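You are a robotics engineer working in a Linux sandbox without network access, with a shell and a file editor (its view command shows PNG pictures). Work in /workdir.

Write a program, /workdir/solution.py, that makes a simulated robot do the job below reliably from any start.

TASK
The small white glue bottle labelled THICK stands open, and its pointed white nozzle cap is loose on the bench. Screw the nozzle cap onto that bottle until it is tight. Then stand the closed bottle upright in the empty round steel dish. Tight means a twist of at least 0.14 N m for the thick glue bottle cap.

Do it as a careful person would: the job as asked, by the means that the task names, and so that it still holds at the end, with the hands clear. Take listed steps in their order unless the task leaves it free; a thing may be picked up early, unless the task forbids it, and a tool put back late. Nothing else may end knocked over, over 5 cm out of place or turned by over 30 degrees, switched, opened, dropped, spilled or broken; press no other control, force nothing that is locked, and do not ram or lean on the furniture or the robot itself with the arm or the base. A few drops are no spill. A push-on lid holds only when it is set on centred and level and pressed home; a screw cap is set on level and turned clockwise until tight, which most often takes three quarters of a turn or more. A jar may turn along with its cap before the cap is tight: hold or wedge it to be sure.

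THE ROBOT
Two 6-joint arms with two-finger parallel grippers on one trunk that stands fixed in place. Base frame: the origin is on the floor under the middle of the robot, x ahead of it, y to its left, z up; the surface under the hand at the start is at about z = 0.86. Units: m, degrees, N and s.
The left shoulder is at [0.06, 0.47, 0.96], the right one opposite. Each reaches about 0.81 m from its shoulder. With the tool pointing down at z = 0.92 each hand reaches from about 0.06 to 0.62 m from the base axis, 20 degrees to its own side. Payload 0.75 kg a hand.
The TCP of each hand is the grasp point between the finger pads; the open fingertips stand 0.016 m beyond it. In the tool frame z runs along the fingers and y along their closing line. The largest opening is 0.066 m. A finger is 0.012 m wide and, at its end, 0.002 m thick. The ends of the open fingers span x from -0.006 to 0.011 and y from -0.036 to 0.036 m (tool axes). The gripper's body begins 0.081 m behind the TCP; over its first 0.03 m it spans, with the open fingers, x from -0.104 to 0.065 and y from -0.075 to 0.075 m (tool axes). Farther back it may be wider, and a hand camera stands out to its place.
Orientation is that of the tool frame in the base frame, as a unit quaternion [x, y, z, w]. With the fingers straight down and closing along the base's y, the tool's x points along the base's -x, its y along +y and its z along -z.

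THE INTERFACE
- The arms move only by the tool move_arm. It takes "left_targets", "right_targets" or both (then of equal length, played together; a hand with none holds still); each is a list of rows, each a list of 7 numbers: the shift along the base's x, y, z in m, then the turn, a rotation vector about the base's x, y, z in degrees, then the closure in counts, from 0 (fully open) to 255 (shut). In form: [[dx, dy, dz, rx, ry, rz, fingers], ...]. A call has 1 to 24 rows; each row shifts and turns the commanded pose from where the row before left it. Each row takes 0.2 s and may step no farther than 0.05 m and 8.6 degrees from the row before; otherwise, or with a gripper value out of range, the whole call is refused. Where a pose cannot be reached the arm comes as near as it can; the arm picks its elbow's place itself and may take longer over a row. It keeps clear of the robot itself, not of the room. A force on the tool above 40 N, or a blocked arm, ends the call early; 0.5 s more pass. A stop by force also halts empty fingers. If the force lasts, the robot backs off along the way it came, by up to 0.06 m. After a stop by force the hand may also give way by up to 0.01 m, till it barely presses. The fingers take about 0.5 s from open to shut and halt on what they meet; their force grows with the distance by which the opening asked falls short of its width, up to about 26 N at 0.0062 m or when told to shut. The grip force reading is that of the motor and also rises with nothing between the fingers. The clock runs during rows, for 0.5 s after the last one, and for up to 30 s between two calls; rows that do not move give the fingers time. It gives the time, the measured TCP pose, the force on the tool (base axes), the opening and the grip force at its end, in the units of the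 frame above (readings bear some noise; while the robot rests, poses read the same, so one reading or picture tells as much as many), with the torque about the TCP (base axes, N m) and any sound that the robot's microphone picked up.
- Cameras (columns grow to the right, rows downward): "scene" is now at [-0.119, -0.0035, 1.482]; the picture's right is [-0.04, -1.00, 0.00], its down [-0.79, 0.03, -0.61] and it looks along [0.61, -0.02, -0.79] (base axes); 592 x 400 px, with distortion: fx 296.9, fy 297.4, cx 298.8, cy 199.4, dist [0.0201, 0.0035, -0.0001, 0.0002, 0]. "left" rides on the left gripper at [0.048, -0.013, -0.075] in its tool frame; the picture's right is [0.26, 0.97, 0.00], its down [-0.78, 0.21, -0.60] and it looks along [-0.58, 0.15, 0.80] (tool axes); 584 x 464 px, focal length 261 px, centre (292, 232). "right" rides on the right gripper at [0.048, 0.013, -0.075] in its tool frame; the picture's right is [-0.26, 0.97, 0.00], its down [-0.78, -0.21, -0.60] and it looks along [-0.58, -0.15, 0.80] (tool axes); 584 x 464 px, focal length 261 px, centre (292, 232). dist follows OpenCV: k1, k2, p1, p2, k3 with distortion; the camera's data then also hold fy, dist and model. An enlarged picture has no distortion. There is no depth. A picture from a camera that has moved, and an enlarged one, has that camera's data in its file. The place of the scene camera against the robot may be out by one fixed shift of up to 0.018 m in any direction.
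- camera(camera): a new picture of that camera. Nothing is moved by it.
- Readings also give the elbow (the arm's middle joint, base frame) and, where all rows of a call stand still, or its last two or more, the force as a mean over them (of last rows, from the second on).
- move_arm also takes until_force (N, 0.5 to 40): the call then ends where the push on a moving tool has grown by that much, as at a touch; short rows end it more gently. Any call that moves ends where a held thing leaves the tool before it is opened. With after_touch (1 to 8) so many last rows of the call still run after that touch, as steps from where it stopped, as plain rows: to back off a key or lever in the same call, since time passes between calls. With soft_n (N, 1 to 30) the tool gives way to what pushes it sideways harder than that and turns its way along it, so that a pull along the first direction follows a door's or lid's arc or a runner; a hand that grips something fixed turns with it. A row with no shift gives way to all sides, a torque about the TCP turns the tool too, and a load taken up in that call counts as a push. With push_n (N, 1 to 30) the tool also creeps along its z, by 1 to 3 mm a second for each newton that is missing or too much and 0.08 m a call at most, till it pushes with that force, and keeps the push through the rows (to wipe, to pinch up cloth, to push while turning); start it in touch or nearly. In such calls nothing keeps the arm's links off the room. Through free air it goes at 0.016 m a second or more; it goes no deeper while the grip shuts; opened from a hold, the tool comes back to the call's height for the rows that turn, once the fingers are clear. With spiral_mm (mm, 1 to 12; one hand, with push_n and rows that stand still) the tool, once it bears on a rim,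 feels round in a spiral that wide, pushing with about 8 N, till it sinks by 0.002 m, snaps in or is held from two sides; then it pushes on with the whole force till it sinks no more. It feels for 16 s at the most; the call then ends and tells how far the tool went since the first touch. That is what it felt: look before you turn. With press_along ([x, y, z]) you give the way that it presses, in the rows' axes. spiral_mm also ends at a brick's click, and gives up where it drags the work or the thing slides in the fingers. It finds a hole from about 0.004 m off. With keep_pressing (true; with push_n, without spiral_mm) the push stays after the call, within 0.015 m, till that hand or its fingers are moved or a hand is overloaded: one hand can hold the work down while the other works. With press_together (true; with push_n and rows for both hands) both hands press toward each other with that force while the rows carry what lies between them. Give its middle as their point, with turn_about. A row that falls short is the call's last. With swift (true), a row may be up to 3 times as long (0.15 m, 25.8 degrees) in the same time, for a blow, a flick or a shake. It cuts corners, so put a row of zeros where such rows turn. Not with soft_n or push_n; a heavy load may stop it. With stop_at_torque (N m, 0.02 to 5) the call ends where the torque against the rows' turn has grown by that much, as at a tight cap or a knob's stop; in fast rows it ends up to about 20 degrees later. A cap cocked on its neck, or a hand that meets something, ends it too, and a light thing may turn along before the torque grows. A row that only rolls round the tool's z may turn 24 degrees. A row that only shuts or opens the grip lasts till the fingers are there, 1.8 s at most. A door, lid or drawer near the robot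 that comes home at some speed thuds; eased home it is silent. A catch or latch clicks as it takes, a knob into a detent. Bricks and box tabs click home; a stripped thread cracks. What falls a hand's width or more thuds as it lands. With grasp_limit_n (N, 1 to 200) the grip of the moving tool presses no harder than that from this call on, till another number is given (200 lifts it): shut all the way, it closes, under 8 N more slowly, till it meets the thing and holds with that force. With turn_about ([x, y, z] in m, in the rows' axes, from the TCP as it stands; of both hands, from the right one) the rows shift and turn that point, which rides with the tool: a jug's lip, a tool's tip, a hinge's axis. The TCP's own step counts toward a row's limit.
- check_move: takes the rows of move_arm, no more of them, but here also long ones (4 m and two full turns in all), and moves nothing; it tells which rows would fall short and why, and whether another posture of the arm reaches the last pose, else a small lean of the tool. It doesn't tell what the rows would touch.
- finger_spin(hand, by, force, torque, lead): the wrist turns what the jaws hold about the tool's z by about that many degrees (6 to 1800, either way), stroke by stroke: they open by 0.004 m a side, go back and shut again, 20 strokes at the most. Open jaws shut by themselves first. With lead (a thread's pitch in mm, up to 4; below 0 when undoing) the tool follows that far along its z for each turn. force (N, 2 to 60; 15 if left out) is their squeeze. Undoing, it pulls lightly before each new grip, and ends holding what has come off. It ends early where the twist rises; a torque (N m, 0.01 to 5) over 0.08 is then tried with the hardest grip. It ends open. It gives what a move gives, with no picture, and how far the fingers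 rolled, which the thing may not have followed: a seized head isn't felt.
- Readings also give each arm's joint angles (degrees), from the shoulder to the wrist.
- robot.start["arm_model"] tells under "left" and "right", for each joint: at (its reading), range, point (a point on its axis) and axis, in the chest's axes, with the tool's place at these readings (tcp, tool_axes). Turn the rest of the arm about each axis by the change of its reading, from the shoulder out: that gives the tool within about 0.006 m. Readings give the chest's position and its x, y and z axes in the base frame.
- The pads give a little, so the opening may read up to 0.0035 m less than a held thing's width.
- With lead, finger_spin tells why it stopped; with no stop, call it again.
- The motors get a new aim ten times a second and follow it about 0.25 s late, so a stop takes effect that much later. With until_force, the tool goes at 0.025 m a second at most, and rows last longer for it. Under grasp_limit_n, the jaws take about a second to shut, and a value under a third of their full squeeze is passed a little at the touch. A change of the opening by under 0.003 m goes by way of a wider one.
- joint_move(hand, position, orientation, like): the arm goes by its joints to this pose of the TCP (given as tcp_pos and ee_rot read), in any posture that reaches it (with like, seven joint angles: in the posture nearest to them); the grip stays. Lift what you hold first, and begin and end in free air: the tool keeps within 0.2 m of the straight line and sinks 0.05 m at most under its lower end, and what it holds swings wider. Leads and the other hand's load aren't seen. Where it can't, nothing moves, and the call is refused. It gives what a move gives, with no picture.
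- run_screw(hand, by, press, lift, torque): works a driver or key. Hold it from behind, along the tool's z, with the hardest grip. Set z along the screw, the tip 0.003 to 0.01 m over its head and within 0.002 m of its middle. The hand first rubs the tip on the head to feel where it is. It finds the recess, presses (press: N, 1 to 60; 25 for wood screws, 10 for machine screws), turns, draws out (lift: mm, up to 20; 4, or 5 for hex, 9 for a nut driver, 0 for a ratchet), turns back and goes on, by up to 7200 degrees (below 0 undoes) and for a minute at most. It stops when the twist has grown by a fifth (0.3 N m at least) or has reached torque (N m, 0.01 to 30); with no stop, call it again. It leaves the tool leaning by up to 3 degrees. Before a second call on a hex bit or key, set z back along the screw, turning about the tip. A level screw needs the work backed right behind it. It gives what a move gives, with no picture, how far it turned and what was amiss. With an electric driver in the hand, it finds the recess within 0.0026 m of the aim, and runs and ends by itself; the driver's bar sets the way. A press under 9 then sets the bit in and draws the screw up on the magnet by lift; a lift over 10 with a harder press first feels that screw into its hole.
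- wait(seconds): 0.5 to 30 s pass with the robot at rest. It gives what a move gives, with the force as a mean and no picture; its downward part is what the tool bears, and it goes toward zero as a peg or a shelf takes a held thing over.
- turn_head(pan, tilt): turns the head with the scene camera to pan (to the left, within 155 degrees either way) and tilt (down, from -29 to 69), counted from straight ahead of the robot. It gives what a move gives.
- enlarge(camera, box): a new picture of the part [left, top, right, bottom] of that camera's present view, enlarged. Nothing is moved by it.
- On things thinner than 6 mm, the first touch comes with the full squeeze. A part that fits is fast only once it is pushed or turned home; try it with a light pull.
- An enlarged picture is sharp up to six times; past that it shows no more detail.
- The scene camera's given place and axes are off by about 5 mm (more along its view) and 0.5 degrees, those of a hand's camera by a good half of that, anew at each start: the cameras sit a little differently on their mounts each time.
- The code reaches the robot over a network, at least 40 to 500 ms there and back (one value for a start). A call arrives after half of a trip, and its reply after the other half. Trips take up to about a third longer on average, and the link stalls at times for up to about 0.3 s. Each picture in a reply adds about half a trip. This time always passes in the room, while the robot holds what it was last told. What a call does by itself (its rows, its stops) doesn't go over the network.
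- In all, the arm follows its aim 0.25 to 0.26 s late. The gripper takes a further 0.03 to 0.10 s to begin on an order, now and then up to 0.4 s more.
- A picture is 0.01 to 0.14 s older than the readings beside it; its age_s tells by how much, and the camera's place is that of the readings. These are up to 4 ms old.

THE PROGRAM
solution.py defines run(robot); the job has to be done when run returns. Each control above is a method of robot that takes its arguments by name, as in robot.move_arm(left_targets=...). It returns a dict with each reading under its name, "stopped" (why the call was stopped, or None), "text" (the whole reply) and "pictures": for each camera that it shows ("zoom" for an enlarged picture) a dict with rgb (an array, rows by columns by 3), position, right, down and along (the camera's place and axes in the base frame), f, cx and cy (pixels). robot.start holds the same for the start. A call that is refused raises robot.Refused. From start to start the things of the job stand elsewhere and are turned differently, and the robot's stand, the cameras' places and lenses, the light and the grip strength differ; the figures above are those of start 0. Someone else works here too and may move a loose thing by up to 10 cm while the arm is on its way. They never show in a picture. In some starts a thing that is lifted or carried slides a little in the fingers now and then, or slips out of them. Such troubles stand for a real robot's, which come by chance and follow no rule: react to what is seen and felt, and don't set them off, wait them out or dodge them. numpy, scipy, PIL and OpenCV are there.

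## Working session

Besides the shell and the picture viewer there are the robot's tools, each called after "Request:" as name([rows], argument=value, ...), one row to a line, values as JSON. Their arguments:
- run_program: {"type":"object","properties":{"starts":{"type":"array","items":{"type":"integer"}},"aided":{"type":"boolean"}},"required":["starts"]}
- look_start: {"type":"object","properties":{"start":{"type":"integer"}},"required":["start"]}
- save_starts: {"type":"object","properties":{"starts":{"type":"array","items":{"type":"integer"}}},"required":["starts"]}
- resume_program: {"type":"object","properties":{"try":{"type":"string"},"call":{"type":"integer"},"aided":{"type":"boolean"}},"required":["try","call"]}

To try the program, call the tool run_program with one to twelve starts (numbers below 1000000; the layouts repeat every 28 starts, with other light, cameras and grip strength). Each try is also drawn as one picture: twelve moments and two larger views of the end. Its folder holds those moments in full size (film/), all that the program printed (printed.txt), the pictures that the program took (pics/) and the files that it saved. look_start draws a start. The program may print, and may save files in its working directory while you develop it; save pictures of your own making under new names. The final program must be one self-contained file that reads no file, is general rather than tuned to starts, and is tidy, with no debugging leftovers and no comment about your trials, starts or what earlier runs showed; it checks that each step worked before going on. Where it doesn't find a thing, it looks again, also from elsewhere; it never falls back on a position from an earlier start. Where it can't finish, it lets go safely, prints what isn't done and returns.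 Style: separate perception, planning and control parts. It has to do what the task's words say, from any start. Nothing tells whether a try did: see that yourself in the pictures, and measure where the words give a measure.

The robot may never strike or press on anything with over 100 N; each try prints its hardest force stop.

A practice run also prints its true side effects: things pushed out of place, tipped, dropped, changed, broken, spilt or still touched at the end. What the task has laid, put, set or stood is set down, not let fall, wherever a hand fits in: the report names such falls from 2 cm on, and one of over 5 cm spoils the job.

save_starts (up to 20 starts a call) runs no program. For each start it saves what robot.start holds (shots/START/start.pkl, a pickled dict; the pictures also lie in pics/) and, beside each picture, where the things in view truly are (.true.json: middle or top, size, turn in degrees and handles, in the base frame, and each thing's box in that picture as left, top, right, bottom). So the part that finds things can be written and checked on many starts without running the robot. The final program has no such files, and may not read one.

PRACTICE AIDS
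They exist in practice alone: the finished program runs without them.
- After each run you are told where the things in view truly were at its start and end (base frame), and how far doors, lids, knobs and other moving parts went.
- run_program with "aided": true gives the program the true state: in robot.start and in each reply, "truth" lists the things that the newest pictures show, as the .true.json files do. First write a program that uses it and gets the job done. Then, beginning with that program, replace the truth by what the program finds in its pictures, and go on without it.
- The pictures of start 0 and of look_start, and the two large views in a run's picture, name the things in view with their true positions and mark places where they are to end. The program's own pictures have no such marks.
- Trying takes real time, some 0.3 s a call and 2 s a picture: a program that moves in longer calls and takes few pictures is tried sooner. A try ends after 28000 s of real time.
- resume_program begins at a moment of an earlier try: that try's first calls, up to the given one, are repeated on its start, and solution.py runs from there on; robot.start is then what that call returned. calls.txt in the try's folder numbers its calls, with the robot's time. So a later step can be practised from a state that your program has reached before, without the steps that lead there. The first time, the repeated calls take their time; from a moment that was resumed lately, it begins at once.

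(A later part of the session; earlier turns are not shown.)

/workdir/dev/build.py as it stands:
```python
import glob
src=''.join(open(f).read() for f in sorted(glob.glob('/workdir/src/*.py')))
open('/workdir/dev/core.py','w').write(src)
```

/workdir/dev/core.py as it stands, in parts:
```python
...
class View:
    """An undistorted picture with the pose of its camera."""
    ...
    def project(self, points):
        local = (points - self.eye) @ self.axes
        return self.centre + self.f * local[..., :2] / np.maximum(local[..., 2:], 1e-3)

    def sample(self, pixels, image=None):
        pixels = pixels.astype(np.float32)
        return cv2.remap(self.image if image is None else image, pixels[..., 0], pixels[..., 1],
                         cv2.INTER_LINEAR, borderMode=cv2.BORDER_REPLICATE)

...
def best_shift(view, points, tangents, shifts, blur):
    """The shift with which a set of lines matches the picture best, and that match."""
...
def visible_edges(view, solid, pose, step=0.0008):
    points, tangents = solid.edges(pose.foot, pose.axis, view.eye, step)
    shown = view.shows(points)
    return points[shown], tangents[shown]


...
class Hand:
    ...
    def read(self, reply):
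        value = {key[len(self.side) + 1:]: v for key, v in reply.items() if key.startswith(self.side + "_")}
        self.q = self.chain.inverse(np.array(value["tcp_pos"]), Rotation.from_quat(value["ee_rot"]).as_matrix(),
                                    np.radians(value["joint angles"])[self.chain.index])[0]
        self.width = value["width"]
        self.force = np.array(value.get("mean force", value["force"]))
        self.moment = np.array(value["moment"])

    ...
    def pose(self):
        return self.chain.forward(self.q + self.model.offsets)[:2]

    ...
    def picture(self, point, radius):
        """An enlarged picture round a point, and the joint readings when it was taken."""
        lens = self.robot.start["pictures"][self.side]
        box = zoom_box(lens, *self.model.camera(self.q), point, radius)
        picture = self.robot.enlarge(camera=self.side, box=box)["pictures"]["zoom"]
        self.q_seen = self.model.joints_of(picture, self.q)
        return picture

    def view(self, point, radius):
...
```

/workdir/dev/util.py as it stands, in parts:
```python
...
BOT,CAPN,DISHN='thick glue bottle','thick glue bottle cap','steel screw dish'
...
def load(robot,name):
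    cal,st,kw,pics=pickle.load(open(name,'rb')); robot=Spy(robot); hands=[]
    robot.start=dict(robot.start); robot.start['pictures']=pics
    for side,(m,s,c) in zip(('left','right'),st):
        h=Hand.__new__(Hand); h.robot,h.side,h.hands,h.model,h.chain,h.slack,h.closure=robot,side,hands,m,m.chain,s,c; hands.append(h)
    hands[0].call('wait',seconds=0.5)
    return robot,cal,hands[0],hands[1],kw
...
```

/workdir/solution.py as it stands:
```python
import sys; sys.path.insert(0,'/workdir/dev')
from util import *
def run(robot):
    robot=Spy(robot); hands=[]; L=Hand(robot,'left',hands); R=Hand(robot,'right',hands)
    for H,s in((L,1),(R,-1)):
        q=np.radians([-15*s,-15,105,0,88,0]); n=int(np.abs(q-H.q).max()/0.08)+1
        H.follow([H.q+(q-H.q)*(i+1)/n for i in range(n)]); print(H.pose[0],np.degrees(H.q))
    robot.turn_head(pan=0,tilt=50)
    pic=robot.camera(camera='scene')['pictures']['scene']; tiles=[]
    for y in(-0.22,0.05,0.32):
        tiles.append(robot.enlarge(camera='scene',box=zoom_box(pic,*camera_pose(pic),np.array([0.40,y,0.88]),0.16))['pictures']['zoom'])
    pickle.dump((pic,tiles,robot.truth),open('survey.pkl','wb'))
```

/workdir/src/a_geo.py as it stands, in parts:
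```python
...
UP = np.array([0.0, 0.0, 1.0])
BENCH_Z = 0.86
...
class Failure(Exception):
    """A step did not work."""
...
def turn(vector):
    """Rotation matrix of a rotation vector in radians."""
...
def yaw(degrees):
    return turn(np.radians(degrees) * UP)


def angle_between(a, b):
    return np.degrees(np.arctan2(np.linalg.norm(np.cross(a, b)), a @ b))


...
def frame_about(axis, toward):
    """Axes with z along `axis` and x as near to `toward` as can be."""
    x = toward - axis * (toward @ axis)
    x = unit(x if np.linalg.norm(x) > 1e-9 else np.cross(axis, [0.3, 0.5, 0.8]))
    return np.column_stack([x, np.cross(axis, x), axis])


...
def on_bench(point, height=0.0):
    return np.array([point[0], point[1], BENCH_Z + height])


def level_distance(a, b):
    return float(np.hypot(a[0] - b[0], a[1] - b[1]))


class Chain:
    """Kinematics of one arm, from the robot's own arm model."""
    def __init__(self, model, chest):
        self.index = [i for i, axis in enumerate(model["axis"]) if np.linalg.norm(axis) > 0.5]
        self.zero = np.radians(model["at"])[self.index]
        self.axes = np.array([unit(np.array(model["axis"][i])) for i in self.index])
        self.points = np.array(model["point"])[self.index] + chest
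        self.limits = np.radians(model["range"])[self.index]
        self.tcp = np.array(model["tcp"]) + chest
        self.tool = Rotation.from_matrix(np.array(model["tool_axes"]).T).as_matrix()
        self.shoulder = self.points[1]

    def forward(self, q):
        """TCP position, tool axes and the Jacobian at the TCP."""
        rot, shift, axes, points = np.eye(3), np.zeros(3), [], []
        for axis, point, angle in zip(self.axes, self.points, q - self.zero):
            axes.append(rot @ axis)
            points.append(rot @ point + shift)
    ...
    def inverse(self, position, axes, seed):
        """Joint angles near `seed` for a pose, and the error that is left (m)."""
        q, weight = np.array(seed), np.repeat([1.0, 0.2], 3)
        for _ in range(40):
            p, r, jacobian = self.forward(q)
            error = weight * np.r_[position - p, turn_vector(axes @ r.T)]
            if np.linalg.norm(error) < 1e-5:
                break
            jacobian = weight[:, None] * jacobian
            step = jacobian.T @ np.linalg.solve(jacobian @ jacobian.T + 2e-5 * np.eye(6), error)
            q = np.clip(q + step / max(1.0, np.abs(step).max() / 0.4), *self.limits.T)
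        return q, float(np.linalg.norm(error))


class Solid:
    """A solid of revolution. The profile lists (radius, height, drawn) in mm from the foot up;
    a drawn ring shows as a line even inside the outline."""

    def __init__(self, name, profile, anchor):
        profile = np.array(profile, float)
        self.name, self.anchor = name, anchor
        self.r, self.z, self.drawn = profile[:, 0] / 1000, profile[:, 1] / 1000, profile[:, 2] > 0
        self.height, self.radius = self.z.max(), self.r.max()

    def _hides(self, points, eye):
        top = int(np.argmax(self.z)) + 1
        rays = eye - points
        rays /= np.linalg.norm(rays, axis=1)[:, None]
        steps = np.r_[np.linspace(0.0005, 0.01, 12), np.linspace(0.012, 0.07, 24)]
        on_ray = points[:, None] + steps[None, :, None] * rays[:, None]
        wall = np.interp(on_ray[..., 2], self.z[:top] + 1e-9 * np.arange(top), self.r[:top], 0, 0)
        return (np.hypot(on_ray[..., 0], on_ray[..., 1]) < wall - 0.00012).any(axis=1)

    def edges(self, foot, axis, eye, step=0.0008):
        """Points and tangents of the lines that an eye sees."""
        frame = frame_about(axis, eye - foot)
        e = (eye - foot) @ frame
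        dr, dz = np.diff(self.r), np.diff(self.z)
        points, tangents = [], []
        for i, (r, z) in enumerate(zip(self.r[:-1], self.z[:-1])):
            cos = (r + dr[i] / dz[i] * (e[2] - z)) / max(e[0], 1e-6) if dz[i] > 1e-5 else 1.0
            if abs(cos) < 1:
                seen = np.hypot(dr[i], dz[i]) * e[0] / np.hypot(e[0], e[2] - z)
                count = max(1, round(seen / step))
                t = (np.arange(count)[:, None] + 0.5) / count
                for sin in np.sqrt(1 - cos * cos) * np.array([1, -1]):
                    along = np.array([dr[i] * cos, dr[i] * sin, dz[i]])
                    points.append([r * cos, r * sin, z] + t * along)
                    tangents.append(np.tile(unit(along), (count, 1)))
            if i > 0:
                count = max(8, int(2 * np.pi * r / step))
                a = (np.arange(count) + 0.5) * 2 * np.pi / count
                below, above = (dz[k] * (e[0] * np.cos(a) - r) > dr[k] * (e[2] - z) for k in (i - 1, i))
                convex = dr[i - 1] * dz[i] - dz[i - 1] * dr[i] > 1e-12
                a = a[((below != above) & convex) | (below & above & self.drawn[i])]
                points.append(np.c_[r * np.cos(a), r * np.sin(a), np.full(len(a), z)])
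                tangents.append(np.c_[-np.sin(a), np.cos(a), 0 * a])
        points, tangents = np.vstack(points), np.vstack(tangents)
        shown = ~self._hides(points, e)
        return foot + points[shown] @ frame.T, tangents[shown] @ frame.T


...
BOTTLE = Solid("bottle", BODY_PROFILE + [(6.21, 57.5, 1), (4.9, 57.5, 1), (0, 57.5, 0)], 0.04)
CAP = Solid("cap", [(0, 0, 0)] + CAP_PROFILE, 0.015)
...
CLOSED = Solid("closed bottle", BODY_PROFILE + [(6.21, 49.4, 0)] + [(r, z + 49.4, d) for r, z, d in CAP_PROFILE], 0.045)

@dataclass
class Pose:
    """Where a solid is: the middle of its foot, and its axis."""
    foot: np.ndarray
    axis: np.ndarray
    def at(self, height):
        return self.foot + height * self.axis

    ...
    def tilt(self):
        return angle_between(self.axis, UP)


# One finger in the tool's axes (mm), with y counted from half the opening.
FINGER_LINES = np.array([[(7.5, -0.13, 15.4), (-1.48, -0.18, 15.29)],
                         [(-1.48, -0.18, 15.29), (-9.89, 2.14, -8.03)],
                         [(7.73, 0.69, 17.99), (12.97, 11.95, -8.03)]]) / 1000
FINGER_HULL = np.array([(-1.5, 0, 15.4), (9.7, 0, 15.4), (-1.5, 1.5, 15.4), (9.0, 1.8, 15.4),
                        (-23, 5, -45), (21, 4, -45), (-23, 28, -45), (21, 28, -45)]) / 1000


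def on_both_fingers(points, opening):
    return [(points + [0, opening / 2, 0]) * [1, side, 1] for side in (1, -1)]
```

View /tmp/m.png

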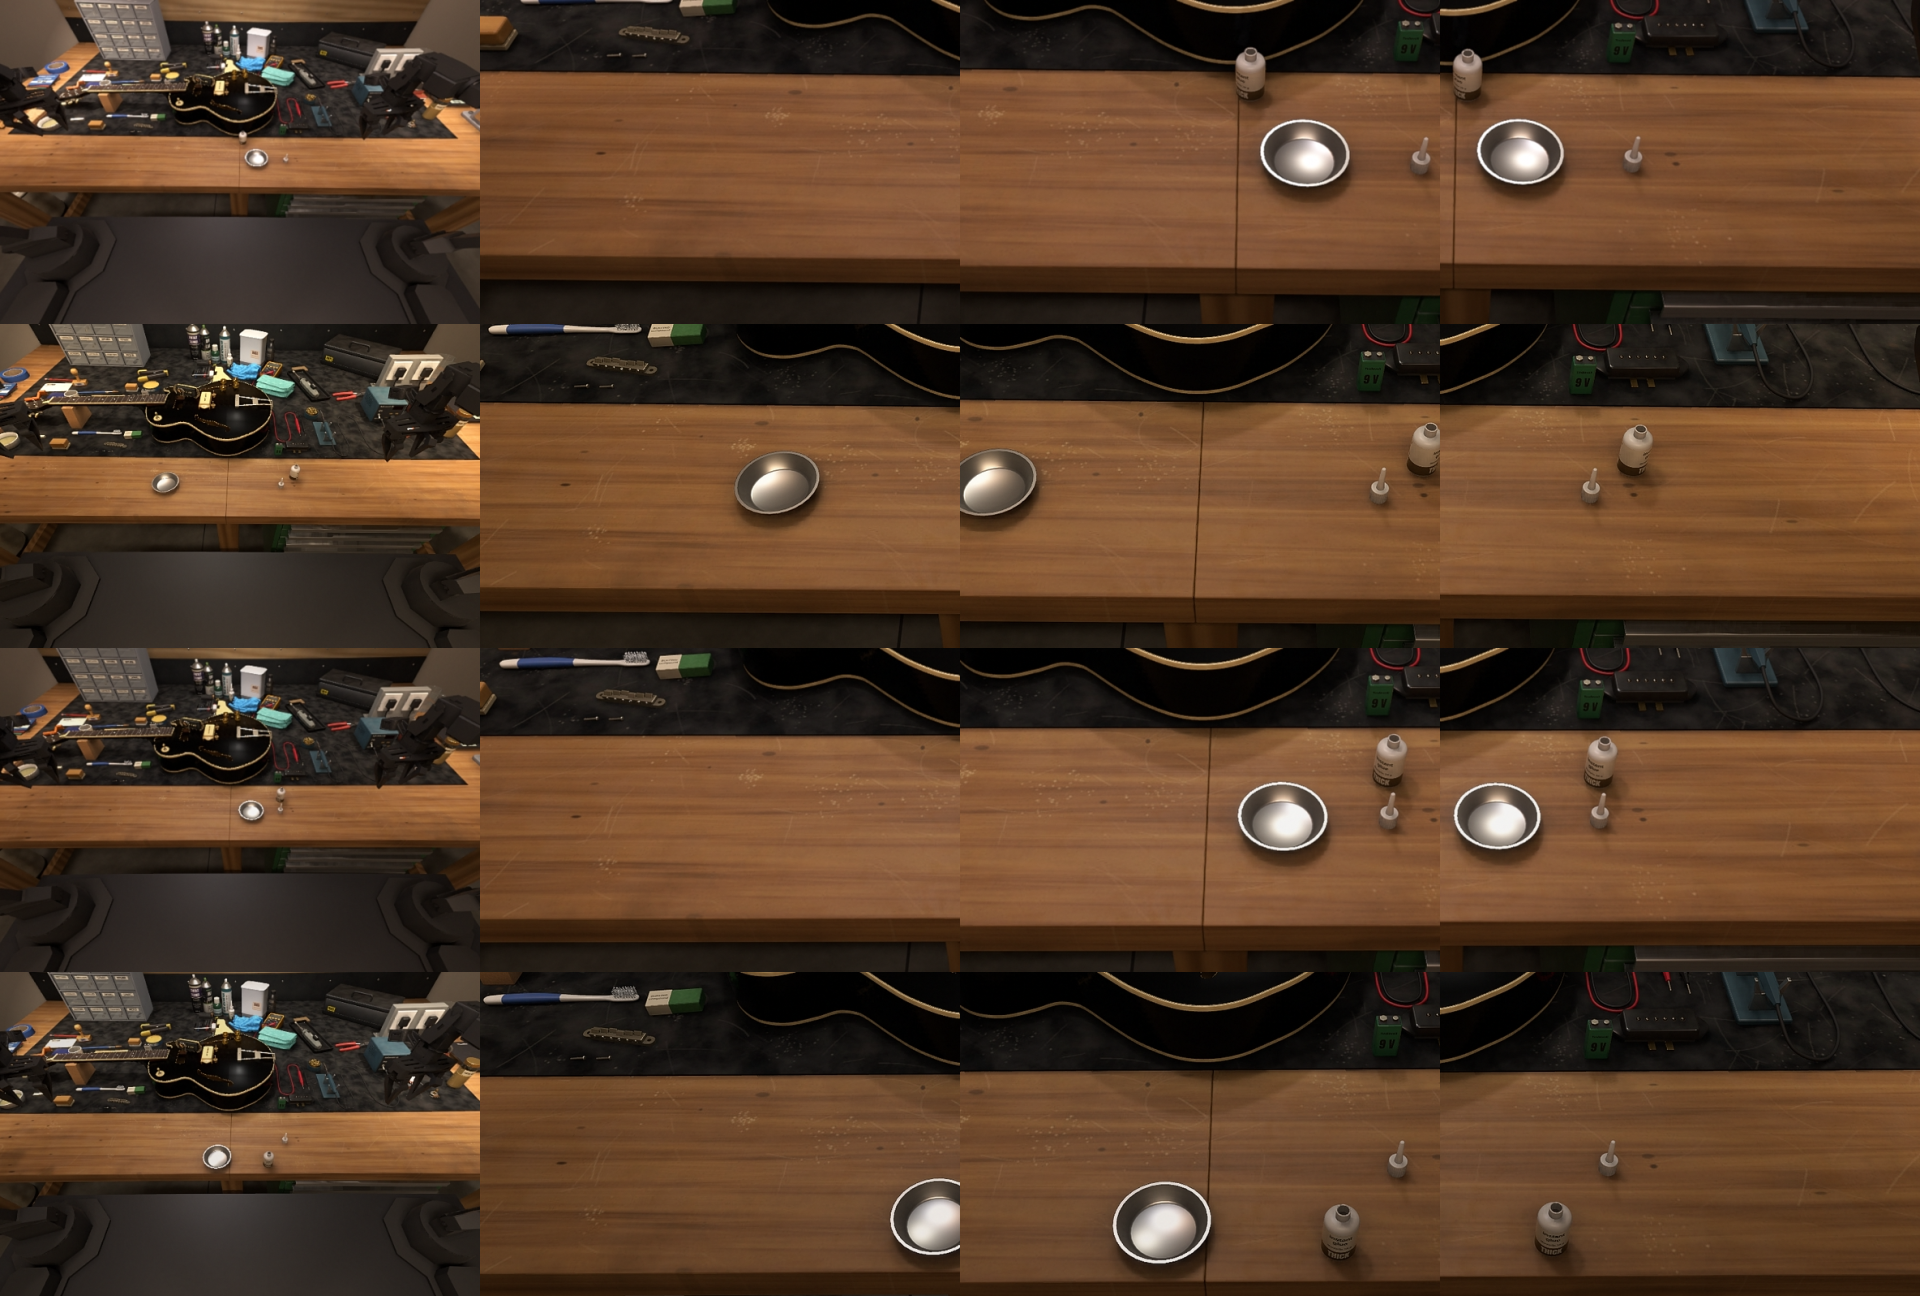

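```bash
cd /workdir && for r in 017 019 020 021; do echo "=== $r"; tail -n +3 runs/${r}_start16/solution.py; done; head -c 3500 runs/017_start16/printed.txt
```

```text
=== 017
def run(robot):
    robot,cal,L,R,kw=load(robot,'/workdir/runs/010_start16/state.pkl')
    t,b,bm,A=kw['t'],kw['b'],kw['bm'],kw['A']
    t=Pose(np.array([-1.0,0,18])/1000,np.array([0,0,-1.0]))
    A=yaw(80)@A
    R.move(b+UP*0.105,A)
    t,bb=both(R,t,b); b=bb.at(0.0575)-UP*0.0575
    spot=t.foot+np.array([0.8,0.2,-1.5])/1000; neck=b+UP*0.0575
    A2=turn_onto(R.pose[1]@t.axis,UP)@R.pose[1]
    R.move(neck+UP*0.02-A2@spot,A2)
    for i in range(25):
        e=neck-R.point(spot); print('  ',e*1000,R.force)
        if e[2]>0.0065 or R.force[2]>14: break
        R.nudge(np.r_[0.7*e[:2],-0.002],spot)
    show(robot,R,'seated'); both(R,t,b)
    R.call('wait',seconds=0.5)
    save('state.pkl',cal,[L,R],t=t,b=b,bm=bm,A=A,spot=spot); print('saved at',37+robot.n)
    for i in range(10):
        R.roll(30,step=6,rest=0); show(robot,R,'roll')
    both(R,t,b)
=== 019
def run(robot):
    robot,cal,L,R,kw=load(robot,'/workdir/runs/017_start16/state.pkl')
    t,b,bm,A=kw['t'],kw['b'],kw['bm'],kw['A']
    R.set_opening(0.035); show(robot,R,'open')
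    R.move(R.pose[0]+UP*0.03); R.roll(-260,step=20); show(robot,R,'back')
    b=b+[0.005,0.003,0]
    v=R.view(b+UP*0.055,0.05); c,q=fit_pose(v,CAP,Pose(b+UP*0.05,UP),0.008,0.006); draw(v,[(CAP,c)],'c'); print(c,q,(c.foot-b)*1000)
    spot=np.array([0,0,0.018]); A2=turn_onto(-R.pose[1][:,2],UP)@R.pose[1]
    R.move(c.foot+UP*0.015-A2@spot,A2)
    for i in range(15):
        e=c.foot-R.point(spot)
        if e[2]>-0.001: break
        R.nudge(np.r_[0.7*e[:2],-0.002],spot)
    print(e*1000); R.set_opening(0,rest=5); show(robot,R,'shut')
    R.call('wait',seconds=0.5); print('call',90+robot.n)
    R.follow([],rest=8,push_n=15,keep_pressing=True); show(robot,R,'push')
    for i in range(10):
        R.roll(20,step=4,rest=0,push_n=15,keep_pressing=True); show(robot,R,'roll')
    both(R,t,b)
=== 020
def run(robot):
    robot,cal,L,R,kw=load(robot,'/workdir/runs/017_start16/state.pkl')
    t,b,bm,A,spot=kw['t'],kw['b'],kw['bm'],kw['A'],kw['spot']
    R.follow([],rest=5,push_n=6); show(robot,R,'push')
    for i in range(3):
        R.roll(40,step=8,rest=0,push_n=6); show(robot,R,'roll')
    R.move(R.pose[0]+UP*0.04); show(robot,R,'lift')
    M=np.array([0.35,0.03,0.965]); A=tool_axes(70,55)
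    A0=tool_axes(70,90); R.roll(-np.degrees(R.q[5])); R.move(on_bench(R.pose[0],0.115),A0); R.move(M,A); show(robot,R,'V')
    P,A=R.pose; a=-A[:,2]; bot=Pose(P+A@spot-a*0.051,a)
    def left_axes(a,hl=-90):
        d=yaw(hl)[:,0]; pl=np.arctan2(d@a,a[2]); z=d*np.cos(pl)-UP*np.sin(pl); return np.column_stack([-a,np.cross(z,-a),z])
    B=left_axes(a); L.move(bot.at(0.022)-0.12*B[:,2],B); fingers(cal,L); L.set_opening(0.066); print(np.degrees(L.q))
    for back,span in((0.07,0.04),(0.04,0.015),(0.0,0.01)):
        v=L.view(bot.at(0.03),0.04+span); bot,q=fit_pose(v,BODY,bot,span,span); draw(v,[(BODY,bot)],'left')
        print('left sees',q,bot.within(*L.pose))
        B=left_axes(bot.axis); L.move(bot.at(0.022)-(back-0.005)*B[:,2]-0.004*B[:,0],B)
    for i in range(4):
        v=L.view(bot.at(0.03),0.05); bot,q=fit_pose(v,BODY,bot,0.006,0.006); draw(v,[(BODY,bot)],'left'); print('left sees',q,bot.within(*L.pose))
        e=bot.at(0.022)-L.point(np.array([0.004,0,-0.005]))
        if np.linalg.norm(e)<0.002: break
        L.nudge(0.8*e,np.zeros(3))
    L.set_opening(0,rest=5); show(robot,L,'left shut'); show(robot,R,'right')
    robot.enlarge(camera='scene',box=zoom_box(robot.start['pictures']['scene'],*camera_pose(robot.start['pictures']['scene']),M,0.15))
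    R.call('wait',seconds=0.5); save('state.pkl',cal,[L,R],t=t,b=b,bot=bot,spot=spot); print('saved at',72+robot.n)
    r=R.call('finger_spin',hand='right',by=400,force=15,torque=0.2,lead=3); print(r.keys()); show(robot,R,'spin'); show(robot,L,'left')
=== 021
def run(robot):
    robot,cal,L,R,kw=load(robot,'/workdir/runs/020_start16/state.pkl')
    def line(tag):
        r=robot.last; z=R.chain.forward(R.q)[1][:,2]
        s=f"{tag} q6 {np.degrees(R.q[5]):.1f} Mz {R.moment@z:.3f} L {L.moment@z:.3f} tcp {R.pose[0]*1000} w {R.width*1000:.1f} {extra(r)}"
        robot.camera(camera='left'); print(s,robot.truth[CAPN]['yaw'],robot.truth[BOT]['yaw'],robot.truth[BOT]['tilt'])
    line('start'); print(robot.last.keys())
    for i in range(3): R.roll(30,step=6,rest=2); line('free')
    print(R.call('wait',seconds=0.5)['text'])
    for i in range(18): R.roll(5,step=2.5,rest=2); line('step')
   cap-neck [ 0.87 -1.89 27.29] tilts [ 2.44 -0.11] [0.15 0.11] q 0.85 0.86 inhand [-0.11 -0.14 17.05] b moved [-0.03 -0.31  0.62]
   [ -0.56   0.12 -22.01] [18.4 21.3  4.1]
   [ -0.69  -0.27 -22.08] [13.  16.7  2.5]
   [ -0.58  -0.22 -18.08] [16.3 22.   3.3]
   [  0.13   0.23 -15.69] [18.6 22.4  3.4]
   [  0.63   0.07 -14.29] [17.1 22.2  4.1]
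   [  0.43  -0.47 -14.  ] [15.4 20.3  2.9]
   [  0.27  -0.85 -12.34] [16.2 18.3  4.2]
   [ 0.51 -0.19 -9.27] [16.4 20.1  3.1]
   [ 0.71 -0.31 -8.48] [14.6 18.6  2.9]
   [ 0.37 -0.54 -8.35] [14.8 18.5  3. ]
   [-0.46  0.16 -7.02] [13.8 17.7  3.7]
   [-0.37  0.46 -3.93] [14.9 18.6  2.7]
   [-0.17  0.79 -1.84] [13.9 18.9  3.6]
   [-0.47  0.35 -1.84] [12.4 16.4  3.3]
   [-0.85 -0.66 -1.53] [15.9 19.2  5.4]
   [-0.95 -0.56 -1.53] [13.7 15.9  6.6]
   [-0.43  0.01 -1.39] [15.9 18.7  7.5]
   [-0.37 -0.4  -1.36] [14.7 18.   9.3]
   [-0.21 -0.35 -1.25] [15.1 16.8 10.9]
   [-0.28 -0.55 -1.2 ] [14.5 16.8 11.3]
   [-0.12 -0.48 -1.18] [7.2 8.5 8.3]
   [ 0.07 -0.61 -0.99] [12.6 17.3 13.8]
   [ 0.33 -0.32 -0.87] [13.9 16.9 14.9]
seated n26 t76.1 tcp [383.67 -64.87 931.65] q6 -138 F [13.9 16.9 14.9] Mz 0.054 w 16.4 | 
     cap [0.4, -0.077, 0.939] yaw -11.0 tilt 3 z [0.917, 0.961]  bot [0.401, -0.075, 0.889] yaw -176.0 tilt 1 z [0.86, 0.918]
   cap-neck [-0.87 -1.25 -0.99] tilts [-2.09 -2.  ] [0.25 0.36] q 0.85 0.86 inhand [-0.22 -0.09 17.2 ] b moved [-0.4   0.45  0.08]
saved at 66
roll n30 t79.4 tcp [383.07 -65.38 931.56] q6 -108 F [-2.6 -4.1  5.6] Mz -0.027 w 16.4 | 
     cap [0.399, -0.077, 0.939] yaw -40.0 tilt 3 z [0.917, 0.961]  bot [0.401, -0.075, 0.889] yaw -178.0 tilt 0 z [0.86, 0.918]
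roll n32 t81.3 tcp [382.96 -65.31 929.39] q6 -78 F [2.1 2.4 4.1] Mz -0.009 w 16.4 | 
     cap [0.399, -0.077, 0.936] yaw -71.0 tilt 3 z [0.914, 0.958]  bot [0.4, -0.076, 0.889] yaw 180.0 tilt 0 z [0.86, 0.918]
roll n34 t83.0 tcp [382.14 -66.93 927.83] q6 -48 F [-0.4 -0.6  4. ] Mz 0.002 w 16.4 | 
     cap [0.398, -0.079, 0.935] yaw -100.0 tilt 2 z [0.913, 0.957]  bot [0.399, -0.077, 0.89] yaw 177.0 tilt 2 z [0.86, 0.92]
roll n36 t84.6 tcp [382.63 -68.26 927.37] q6 -17 F [ -8.7 -13.   -1.2] Mz -0.036 w 16.4 | 
     cap [0.399, -0.08, 0.934] yaw -131.0 tilt 2 z [0.913, 0.956]  bot [0.4, -0.079, 0.889] yaw 147.0 tilt 2 z [0.86, 0.919]
roll n38 t86.3 tcp [383.01 -68.54 927.57] q6 12 F [-2.2 -3.4  3.9] Mz -0.009 w 16.4 | 
     cap [0.399, -0.08, 0.934] yaw -160.0 tilt 2 z [0.913, 0.956]  bot [0.4, -0.08, 0.889] yaw 117.0 tilt 2 z [0.86, 0.919]
roll n40 t88.0 tcp [383.22 -68.74 927.53] q6 43 F [ -7.3 -11.    0.3] Mz -0.035 w 16.4 | 
     cap [0.399, -0.081, 0.934] yaw 169.0 tilt 3 z [0.912, 0.956]  bot [0.401, -0.08, 0.889] yaw 100.0 tilt 2 z [0.86, 0.919]
roll n42 t89.6 tcp [382.91 -69.64 927.53] q6 73 F [-11.8 -18.3  -2.3] Mz -0.031 w 16.4 | 
     cap [0.399, -0.081, 0.934] yaw 139.0 tilt 3 z [0.912, 0.956]  bot [0.401, -0.081, 0.889] yaw 72.0 tilt 2 z [0.86, 0.919]
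roll n44 t91.4 tcp [382.41 -69.54 927.52] q6 103 F [-12.6 -17.7  -2.2] Mz -0.012 w 16.4 | 
     cap [0.398, -0.081, 0.934] yaw 109.0 tilt 3 z [0.912, 0.956]  bot [0.4, -0.081, 0.89] yaw 43.0 tilt 3 z [0.86, 0.92]
roll n46 t93.1 tcp [382.41 -68.92 927.52] q6 134 F [ -9.6 -12.7  -0.3] Mz -0.014 w 16.4 | 
     cap [0.398, -0.081, 0.934] yaw 79.0 tilt 3 z [0.912, 0.956]  bot [0.401, -0.081, 0.89] yaw 13.0 tilt 3 z [0.86, 0.92]
roll n48 t94.8 tcp [382.3  -68.78 927.44] q6 164 F [-6.  -9.3  1.8] Mz -0.034 w 16.4 | 
     cap [0.398, -0.081, 0.934] yaw 49.0 tilt 3 z [0.912, 
```

```bash
cd /workdir && python3 - <<'E'
import re
s=open('src/a_geo.py').read()

# closed-form posture
s=s.replace('''        self.shoulder = self.points[1]

''','''        self.shoulder = self.points[1]
        links = np.diff([*self.points[[1, 2, 4]], self.tcp], axis=0)
        self.upper_arm, self.forearm, self.hand_length = np.linalg.norm(links, axis=1)
        self.crank = np.arctan2(np.cross(UP, links[0]) @ self.axes[1], links[0][2]) - self.zero[1]
        self.mirror = np.sign(self.axes[0][2])

''')
s=s.replace('''        return q, float(np.linalg.norm(error))

''','''        return q, float(np.linalg.norm(error))

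    def posture(self, position, axes):
        """Joint angles for a pose with the elbow up and the wrist bent forward, or None."""
        wrist = position - self.hand_length * axes[:, 2] - self.shoulder
        a, b, c = self.upper_arm, self.forearm, np.linalg.norm(wrist)
        if not 0.1 < c < a + b:
            return None
        heading, lean = np.arctan2(wrist[1], wrist[0]), np.arccos(wrist[2] / c)
        shoulder = lean - np.arccos((a * a + c * c - b * b) / (2 * a * c)) - self.crank
        lean += np.arccos((b * b + c * c - a * a) / (2 * b * c))
        m = (turn(heading * UP) @ turn([0, lean, 0])).T @ axes
        roll, bend, spin = np.arctan2(m[1, 2], m[0, 2]), np.arccos(min(m[2, 2], 1)), np.arctan2(m[2, 1], -m[2, 0])
        return np.array([self.mirror * heading, shoulder, lean - shoulder, self.mirror * roll, bend,
                         self.mirror * spin])

''')
old=s[s.index('        self.height, self.radius = self.z.max()'):s.index('    def edges(self')]
s=s.replace(old,'''        self.height, self.radius = self.z.max(), self.r.max()
        self.size = max(self.height, 2 * self.radius)
        section = cv2.fillPoly(np.zeros((1000, 1000), np.uint8), [np.int32(profile[:, :2] * 10) + [0, 2]], 1)
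        self._section = cv2.erode(section, np.ones((3, 3), np.uint8)) > 0

    def _hides(self, points, eye):
        rays = eye - points
        rays /= np.linalg.norm(rays, axis=1)[:, None]
        steps = np.r_[np.linspace(0.0005, 0.01, 12), np.linspace(0.012, 0.07, 24)]
        x, y, z = (points[:, None] + steps[None, :, None] * rays[:, None]).T * 10000
        row, column = np.clip([z + 2.5, np.hypot(x, y) + 0.5], 0, 999).astype(int)
        return self._section[row, column].any(axis=0)

    def hull(self, pose):
        """Points round the solid."""
        frame = frame_about(pose.axis, UP)
        ring = np.array([frame @ yaw(a)[:, 0] for a in range(0, 360, 45)])
        return np.vstack([pose.at(z) + r * ring for r, z in zip(self.r, self.z) if r > 0])

''')
s=s.replace('''

@dataclass
class Pose:''','''DISH = Solid("dish", [(0, 0, 0), (30.5, 0, 0), (43.5, 17.2, 1), (41.3, 19.5, 1), (29.5, 3, 1), (0, 3, 0)], 0.015)


@dataclass
class Pose:''')
s=s.replace('''        return angle_between(self.axis, UP)

''','''        return angle_between(self.axis, UP)

    @property
    def upright(self):
        return self.tilt < 30


def resting(solid, spot, axis=UP):
    """The pose of a solid that stands on a spot or, with a level axis, lies across it."""
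    if axis[2] > 0.8:
        return Pose(spot, UP)
    return Pose(spot + solid.radius * UP - solid.anchor * axis, axis)

''')
open('src/a_geo.py','w').write(s)
E
cat > src/b_scene.py <<'E'


# ======================================================================================
# Perception: finding things on the bench
# ======================================================================================

LYING_AXES = [yaw(degrees)[:, 0] for degrees in range(0, 360, 12)]


def ruddiness(colours):
    """High on wood, near zero on white, steel and black."""
    return (colours[..., 0] - colours[..., 2]) / (colours[..., 0] + colours[..., 2] + 20)


def ground_point(view, pixel, height=0.0):
    """Where the ray through a pixel is at a height above the bench."""
    ray = view.axes @ np.r_[(pixel - view.centre) / view.f, 1]
    return view.eye + ray * (BENCH_Z + height - view.eye[2]) / ray[2]


def find_strip(view):
    """The front and back edge (x) of the bare wooden strip of the bench, and the wood's colour."""
    xs, ys = np.arange(0.1, 0.8, 0.003), np.arange(-0.3, 0.3, 0.01)
    grid = np.stack(np.meshgrid(xs, ys, [BENCH_Z], indexing="ij"), axis=-1)[:, :, 0]
    colours = np.median(view.sample(view.project(grid)), axis=1)
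    redness = colours[:, 0] - colours[:, 2]
    count, labels = cv2.connectedComponents(np.uint8(redness > 0.45 * np.percentile(redness, 85))[None])
    if count < 2:
        raise Failure("the bench is not in view")
    wood = labels[0] == 1 + np.bincount(labels[0])[1:].argmax()
    return xs[wood][0], xs[wood][-1], np.median(colours[wood], axis=0)


def pale_patches(view, wood):
    """Middle and radius on the bench of each patch that is paler than the wood."""
    image = cv2.GaussianBlur(view.image, (0, 0), 1.0)
    pale = (ruddiness(image) < 0.62 * ruddiness(wood)) & (image[..., 2] > 0.95 * wood[2])
    pale = cv2.morphologyEx(np.uint8(pale), cv2.MORPH_CLOSE, np.ones((9, 9), np.uint8))
    patches = []
    for left, top, width, height, area in cv2.connectedComponentsWithStats(pale)[2][1:]:
        middle = ground_point(view, np.array([left + width / 2, top + height / 2]), 0.02)
        pixel = np.linalg.norm(middle - view.eye) / view.f
        if area * pixel ** 2 > 0.006 ** 2:
            patches.append((on_bench(middle), min(0.6 * max(width, height) * pixel, 0.1)))
    return patches


@dataclass
class Find:
    """A solid at rest on a spot of the bench, and how well it matches a picture."""
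    match: float
    solid: Solid
    spot: np.ndarray
    axis: np.ndarray


def search_bench(view, solid, spot, axes, span, blur=1.5):
    """The best match for a solid resting within `span` of a spot, along one of the axes."""
    steps = np.arange(-span, span, 1.2 * blur * np.linalg.norm(spot - view.eye) / view.f)
    shifts = np.stack(np.meshgrid(steps, steps, [0.0]), axis=-1).reshape(-1, 3)
    best = Find(-1.0, solid, spot, axes[0])
    for axis in axes:
        points, tangents = visible_edges(view, solid, resting(solid, spot, axis), solid.size / 30)
        if len(points) >= 20:
            match, shift = best_shift(view, points, tangents, shifts, blur)
            if match > best.match:
                best = Find(match, solid, spot + shift, axis)
    return best
E
python3 dev/build.py && cat > dev/t9.py <<'E'
import sys,time; sys.path.insert(0,'/workdir/dev')
from util import *
st=pickle.load(open('/workdir/shots/16/start.pkl','rb'))
for s in('left','right'):
    ch=Chain(st['arm_model'][s],np.array(st['chest position'])); print(ch.upper_arm,ch.forearm,ch.hand_length,np.degrees(ch.crank),ch.mirror)
    q=np.radians([30,20,60,40,50,-70]); p,A,_=ch.forward(q); print(np.degrees(ch.posture(p,A)))
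for s in (28,29,30,31,33,34,39,42,47):
    pic,tiles,truth=pickle.load(open(f'/workdir/runs/022_start{s}/survey.pkl','rb'))
    f,b,wood=find_strip(View(pic)); print(s,'strip %.3f %.3f'%(f,b),wood,'cap x',truth[CAPN]['centre'][0]); t0=time.time()
    C=[]
    for t in tiles:
        v=View(t); w=np.median(v.sample(v.project(np.array([[on_bench([(f+b)/2,y]) for y in np.arange(-.5,.5,.01)]]))),axis=1)[0]
        P=[p for p in pale_patches(v,wood) if f-0.03<p[0][0]<b+0.08]
        for sp,r in P:
            for so in(DISH,BOTTLE,CLOSED,CAP): C.append(search_bench(v,so,sp,[UP],r+0.012))
    print('  patches',len(C)//4,'%.1fs'%(time.time()-t0))
    for so,n in((DISH,DISHN),(BOTTLE,BOT),(CLOSED,BOT),(CAP,CAPN)):
        c=sorted([c for c in C if c.solid is so],key=lambda c:-c.match); T=on_bench(truth[n]['centre'])
        o=[x for x in c if level_distance(x.spot,c[0].spot)>0.02]
        print('  ',so.name,'%.2f'%c[0].match,(c[0].spot-T)[:2]*1000,'next %.2f'%o[0].match)
E
python3 dev/t9.py
```

```text
0.3058255385019373 0.29999834999546254 0.1998136131498552 11.237437013072665 -1.0
[ 30.    19.98  60.06  40.08  49.96 -70.02]
0.3058537395553632 0.30000756657124505 0.19970981448091124 11.227867709536886 1.0
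[ 29.99  20.    60.02  40.06  49.98 -70.01]
28 strip 0.262 0.553 [174.65 117.5   75.71] cap x 0.4
  patches 8 1.8s
   dish 0.90 [9.49 9.98] next 0.21
   bottle 0.72 [18.46  9.96] next 0.31
   closed bottle 0.49 [16.75 10.14] next 0.27
   cap 0.83 [11.04  6.31] next 0.30
29 strip 0.259 0.538 [167.41 114.27  69.46] cap x 0.4
  patches 9 1.2s
   dish 0.89 [4.82 5.76] next 0.36
   bottle 0.77 [ 3.33 -0.06] next 0.28
   closed bottle 0.48 [ 3.33 -0.06] next 0.22
   cap 0.83 [2.71 0.33] next 0.29
30 strip 0.253 0.535 [152.22 102.99  66.49] cap x 0.4
  patches 10 1.6s
   dish 0.93 [-1.18 -6.48] next 0.35
   bottle 0.70 [ 0.72 -7.34] next 0.28
   closed bottle 0.32 [-0.87 -7.34] next 0.21
   cap 0.83 [ 0.27 -7.18] next 0.31
31 strip 0.223 0.508 [150.43 104.78  66.98] cap x 0.35
  patches 8 1.9s
   dish 0.94 [15.36 -9.46] next 0.16
   bottle 0.72 [ 18.94 -11.52] next 0.29
   closed bottle 0.37 [ 18.94 -11.52] next 0.23
   cap 0.83 [ 21.11 -13.62] next 0.32
33 strip 0.217 0.505 [161.4  108.73  68.7 ] cap x 0.35
  patches 8 1.6s
   dish 0.92 [13.45 19.77] next 0.23
   bottle 0.67 [20.19  9.7 ] next 0.31
   closed bottle 0.40 [18.57  9.7 ] next 0.18
   cap 0.82 [14.68 11.28] next 0.30
34 strip 0.220 0.502 [160.86 114.9   75.04] cap x 0.35
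  patches 8 1.8s
   dish 0.92 [12.61 -7.42] next 0.30
   bottle 0.71 [12.27 -8.2 ] next 0.33
   closed bottle 0.36 [ 5.51 -9.55] next 0.22
   cap 0.78 [12.92 -9.78] next 0.32
39 strip 0.214 0.496 [173.6  123.22  81.73] cap x 0.35
  patches 10 2.1s
   dish 0.92 [ 6.63 15.02] next 0.32
   bottle 0.65 [9.58 5.64] next 0.34
   closed bottle 0.30 [-47.99 -53.2 ] next 0.27
   cap 0.76 [6.57 6.15] next 0.32
42 strip 0.256 0.541 [193.11 128.64  83.56] cap x 0.4
  patches 11 1.9s
   dish 0.93 [2.27 9.65] next 0.41
   bottle 0.64 [6.45 6.72] next 0.33
   closed bottle 0.32 [4.82 8.35] next 0.26
   cap 0.75 [4.53 5.34] next 0.36
47 strip 0.268 0.559 [172.85 123.25  80.6 ] cap x 0.4
  patches 10 1.9s
   dish 0.90 [15.5  -9.29] next 0.47
   bottle 0.65 [ 18.78 -10.92] next 0.34
   closed bottle 0.36 [ 18.78 -12.47] next 0.34
   cap 0.82 [ 19.02 -15.79] next 0.33
```

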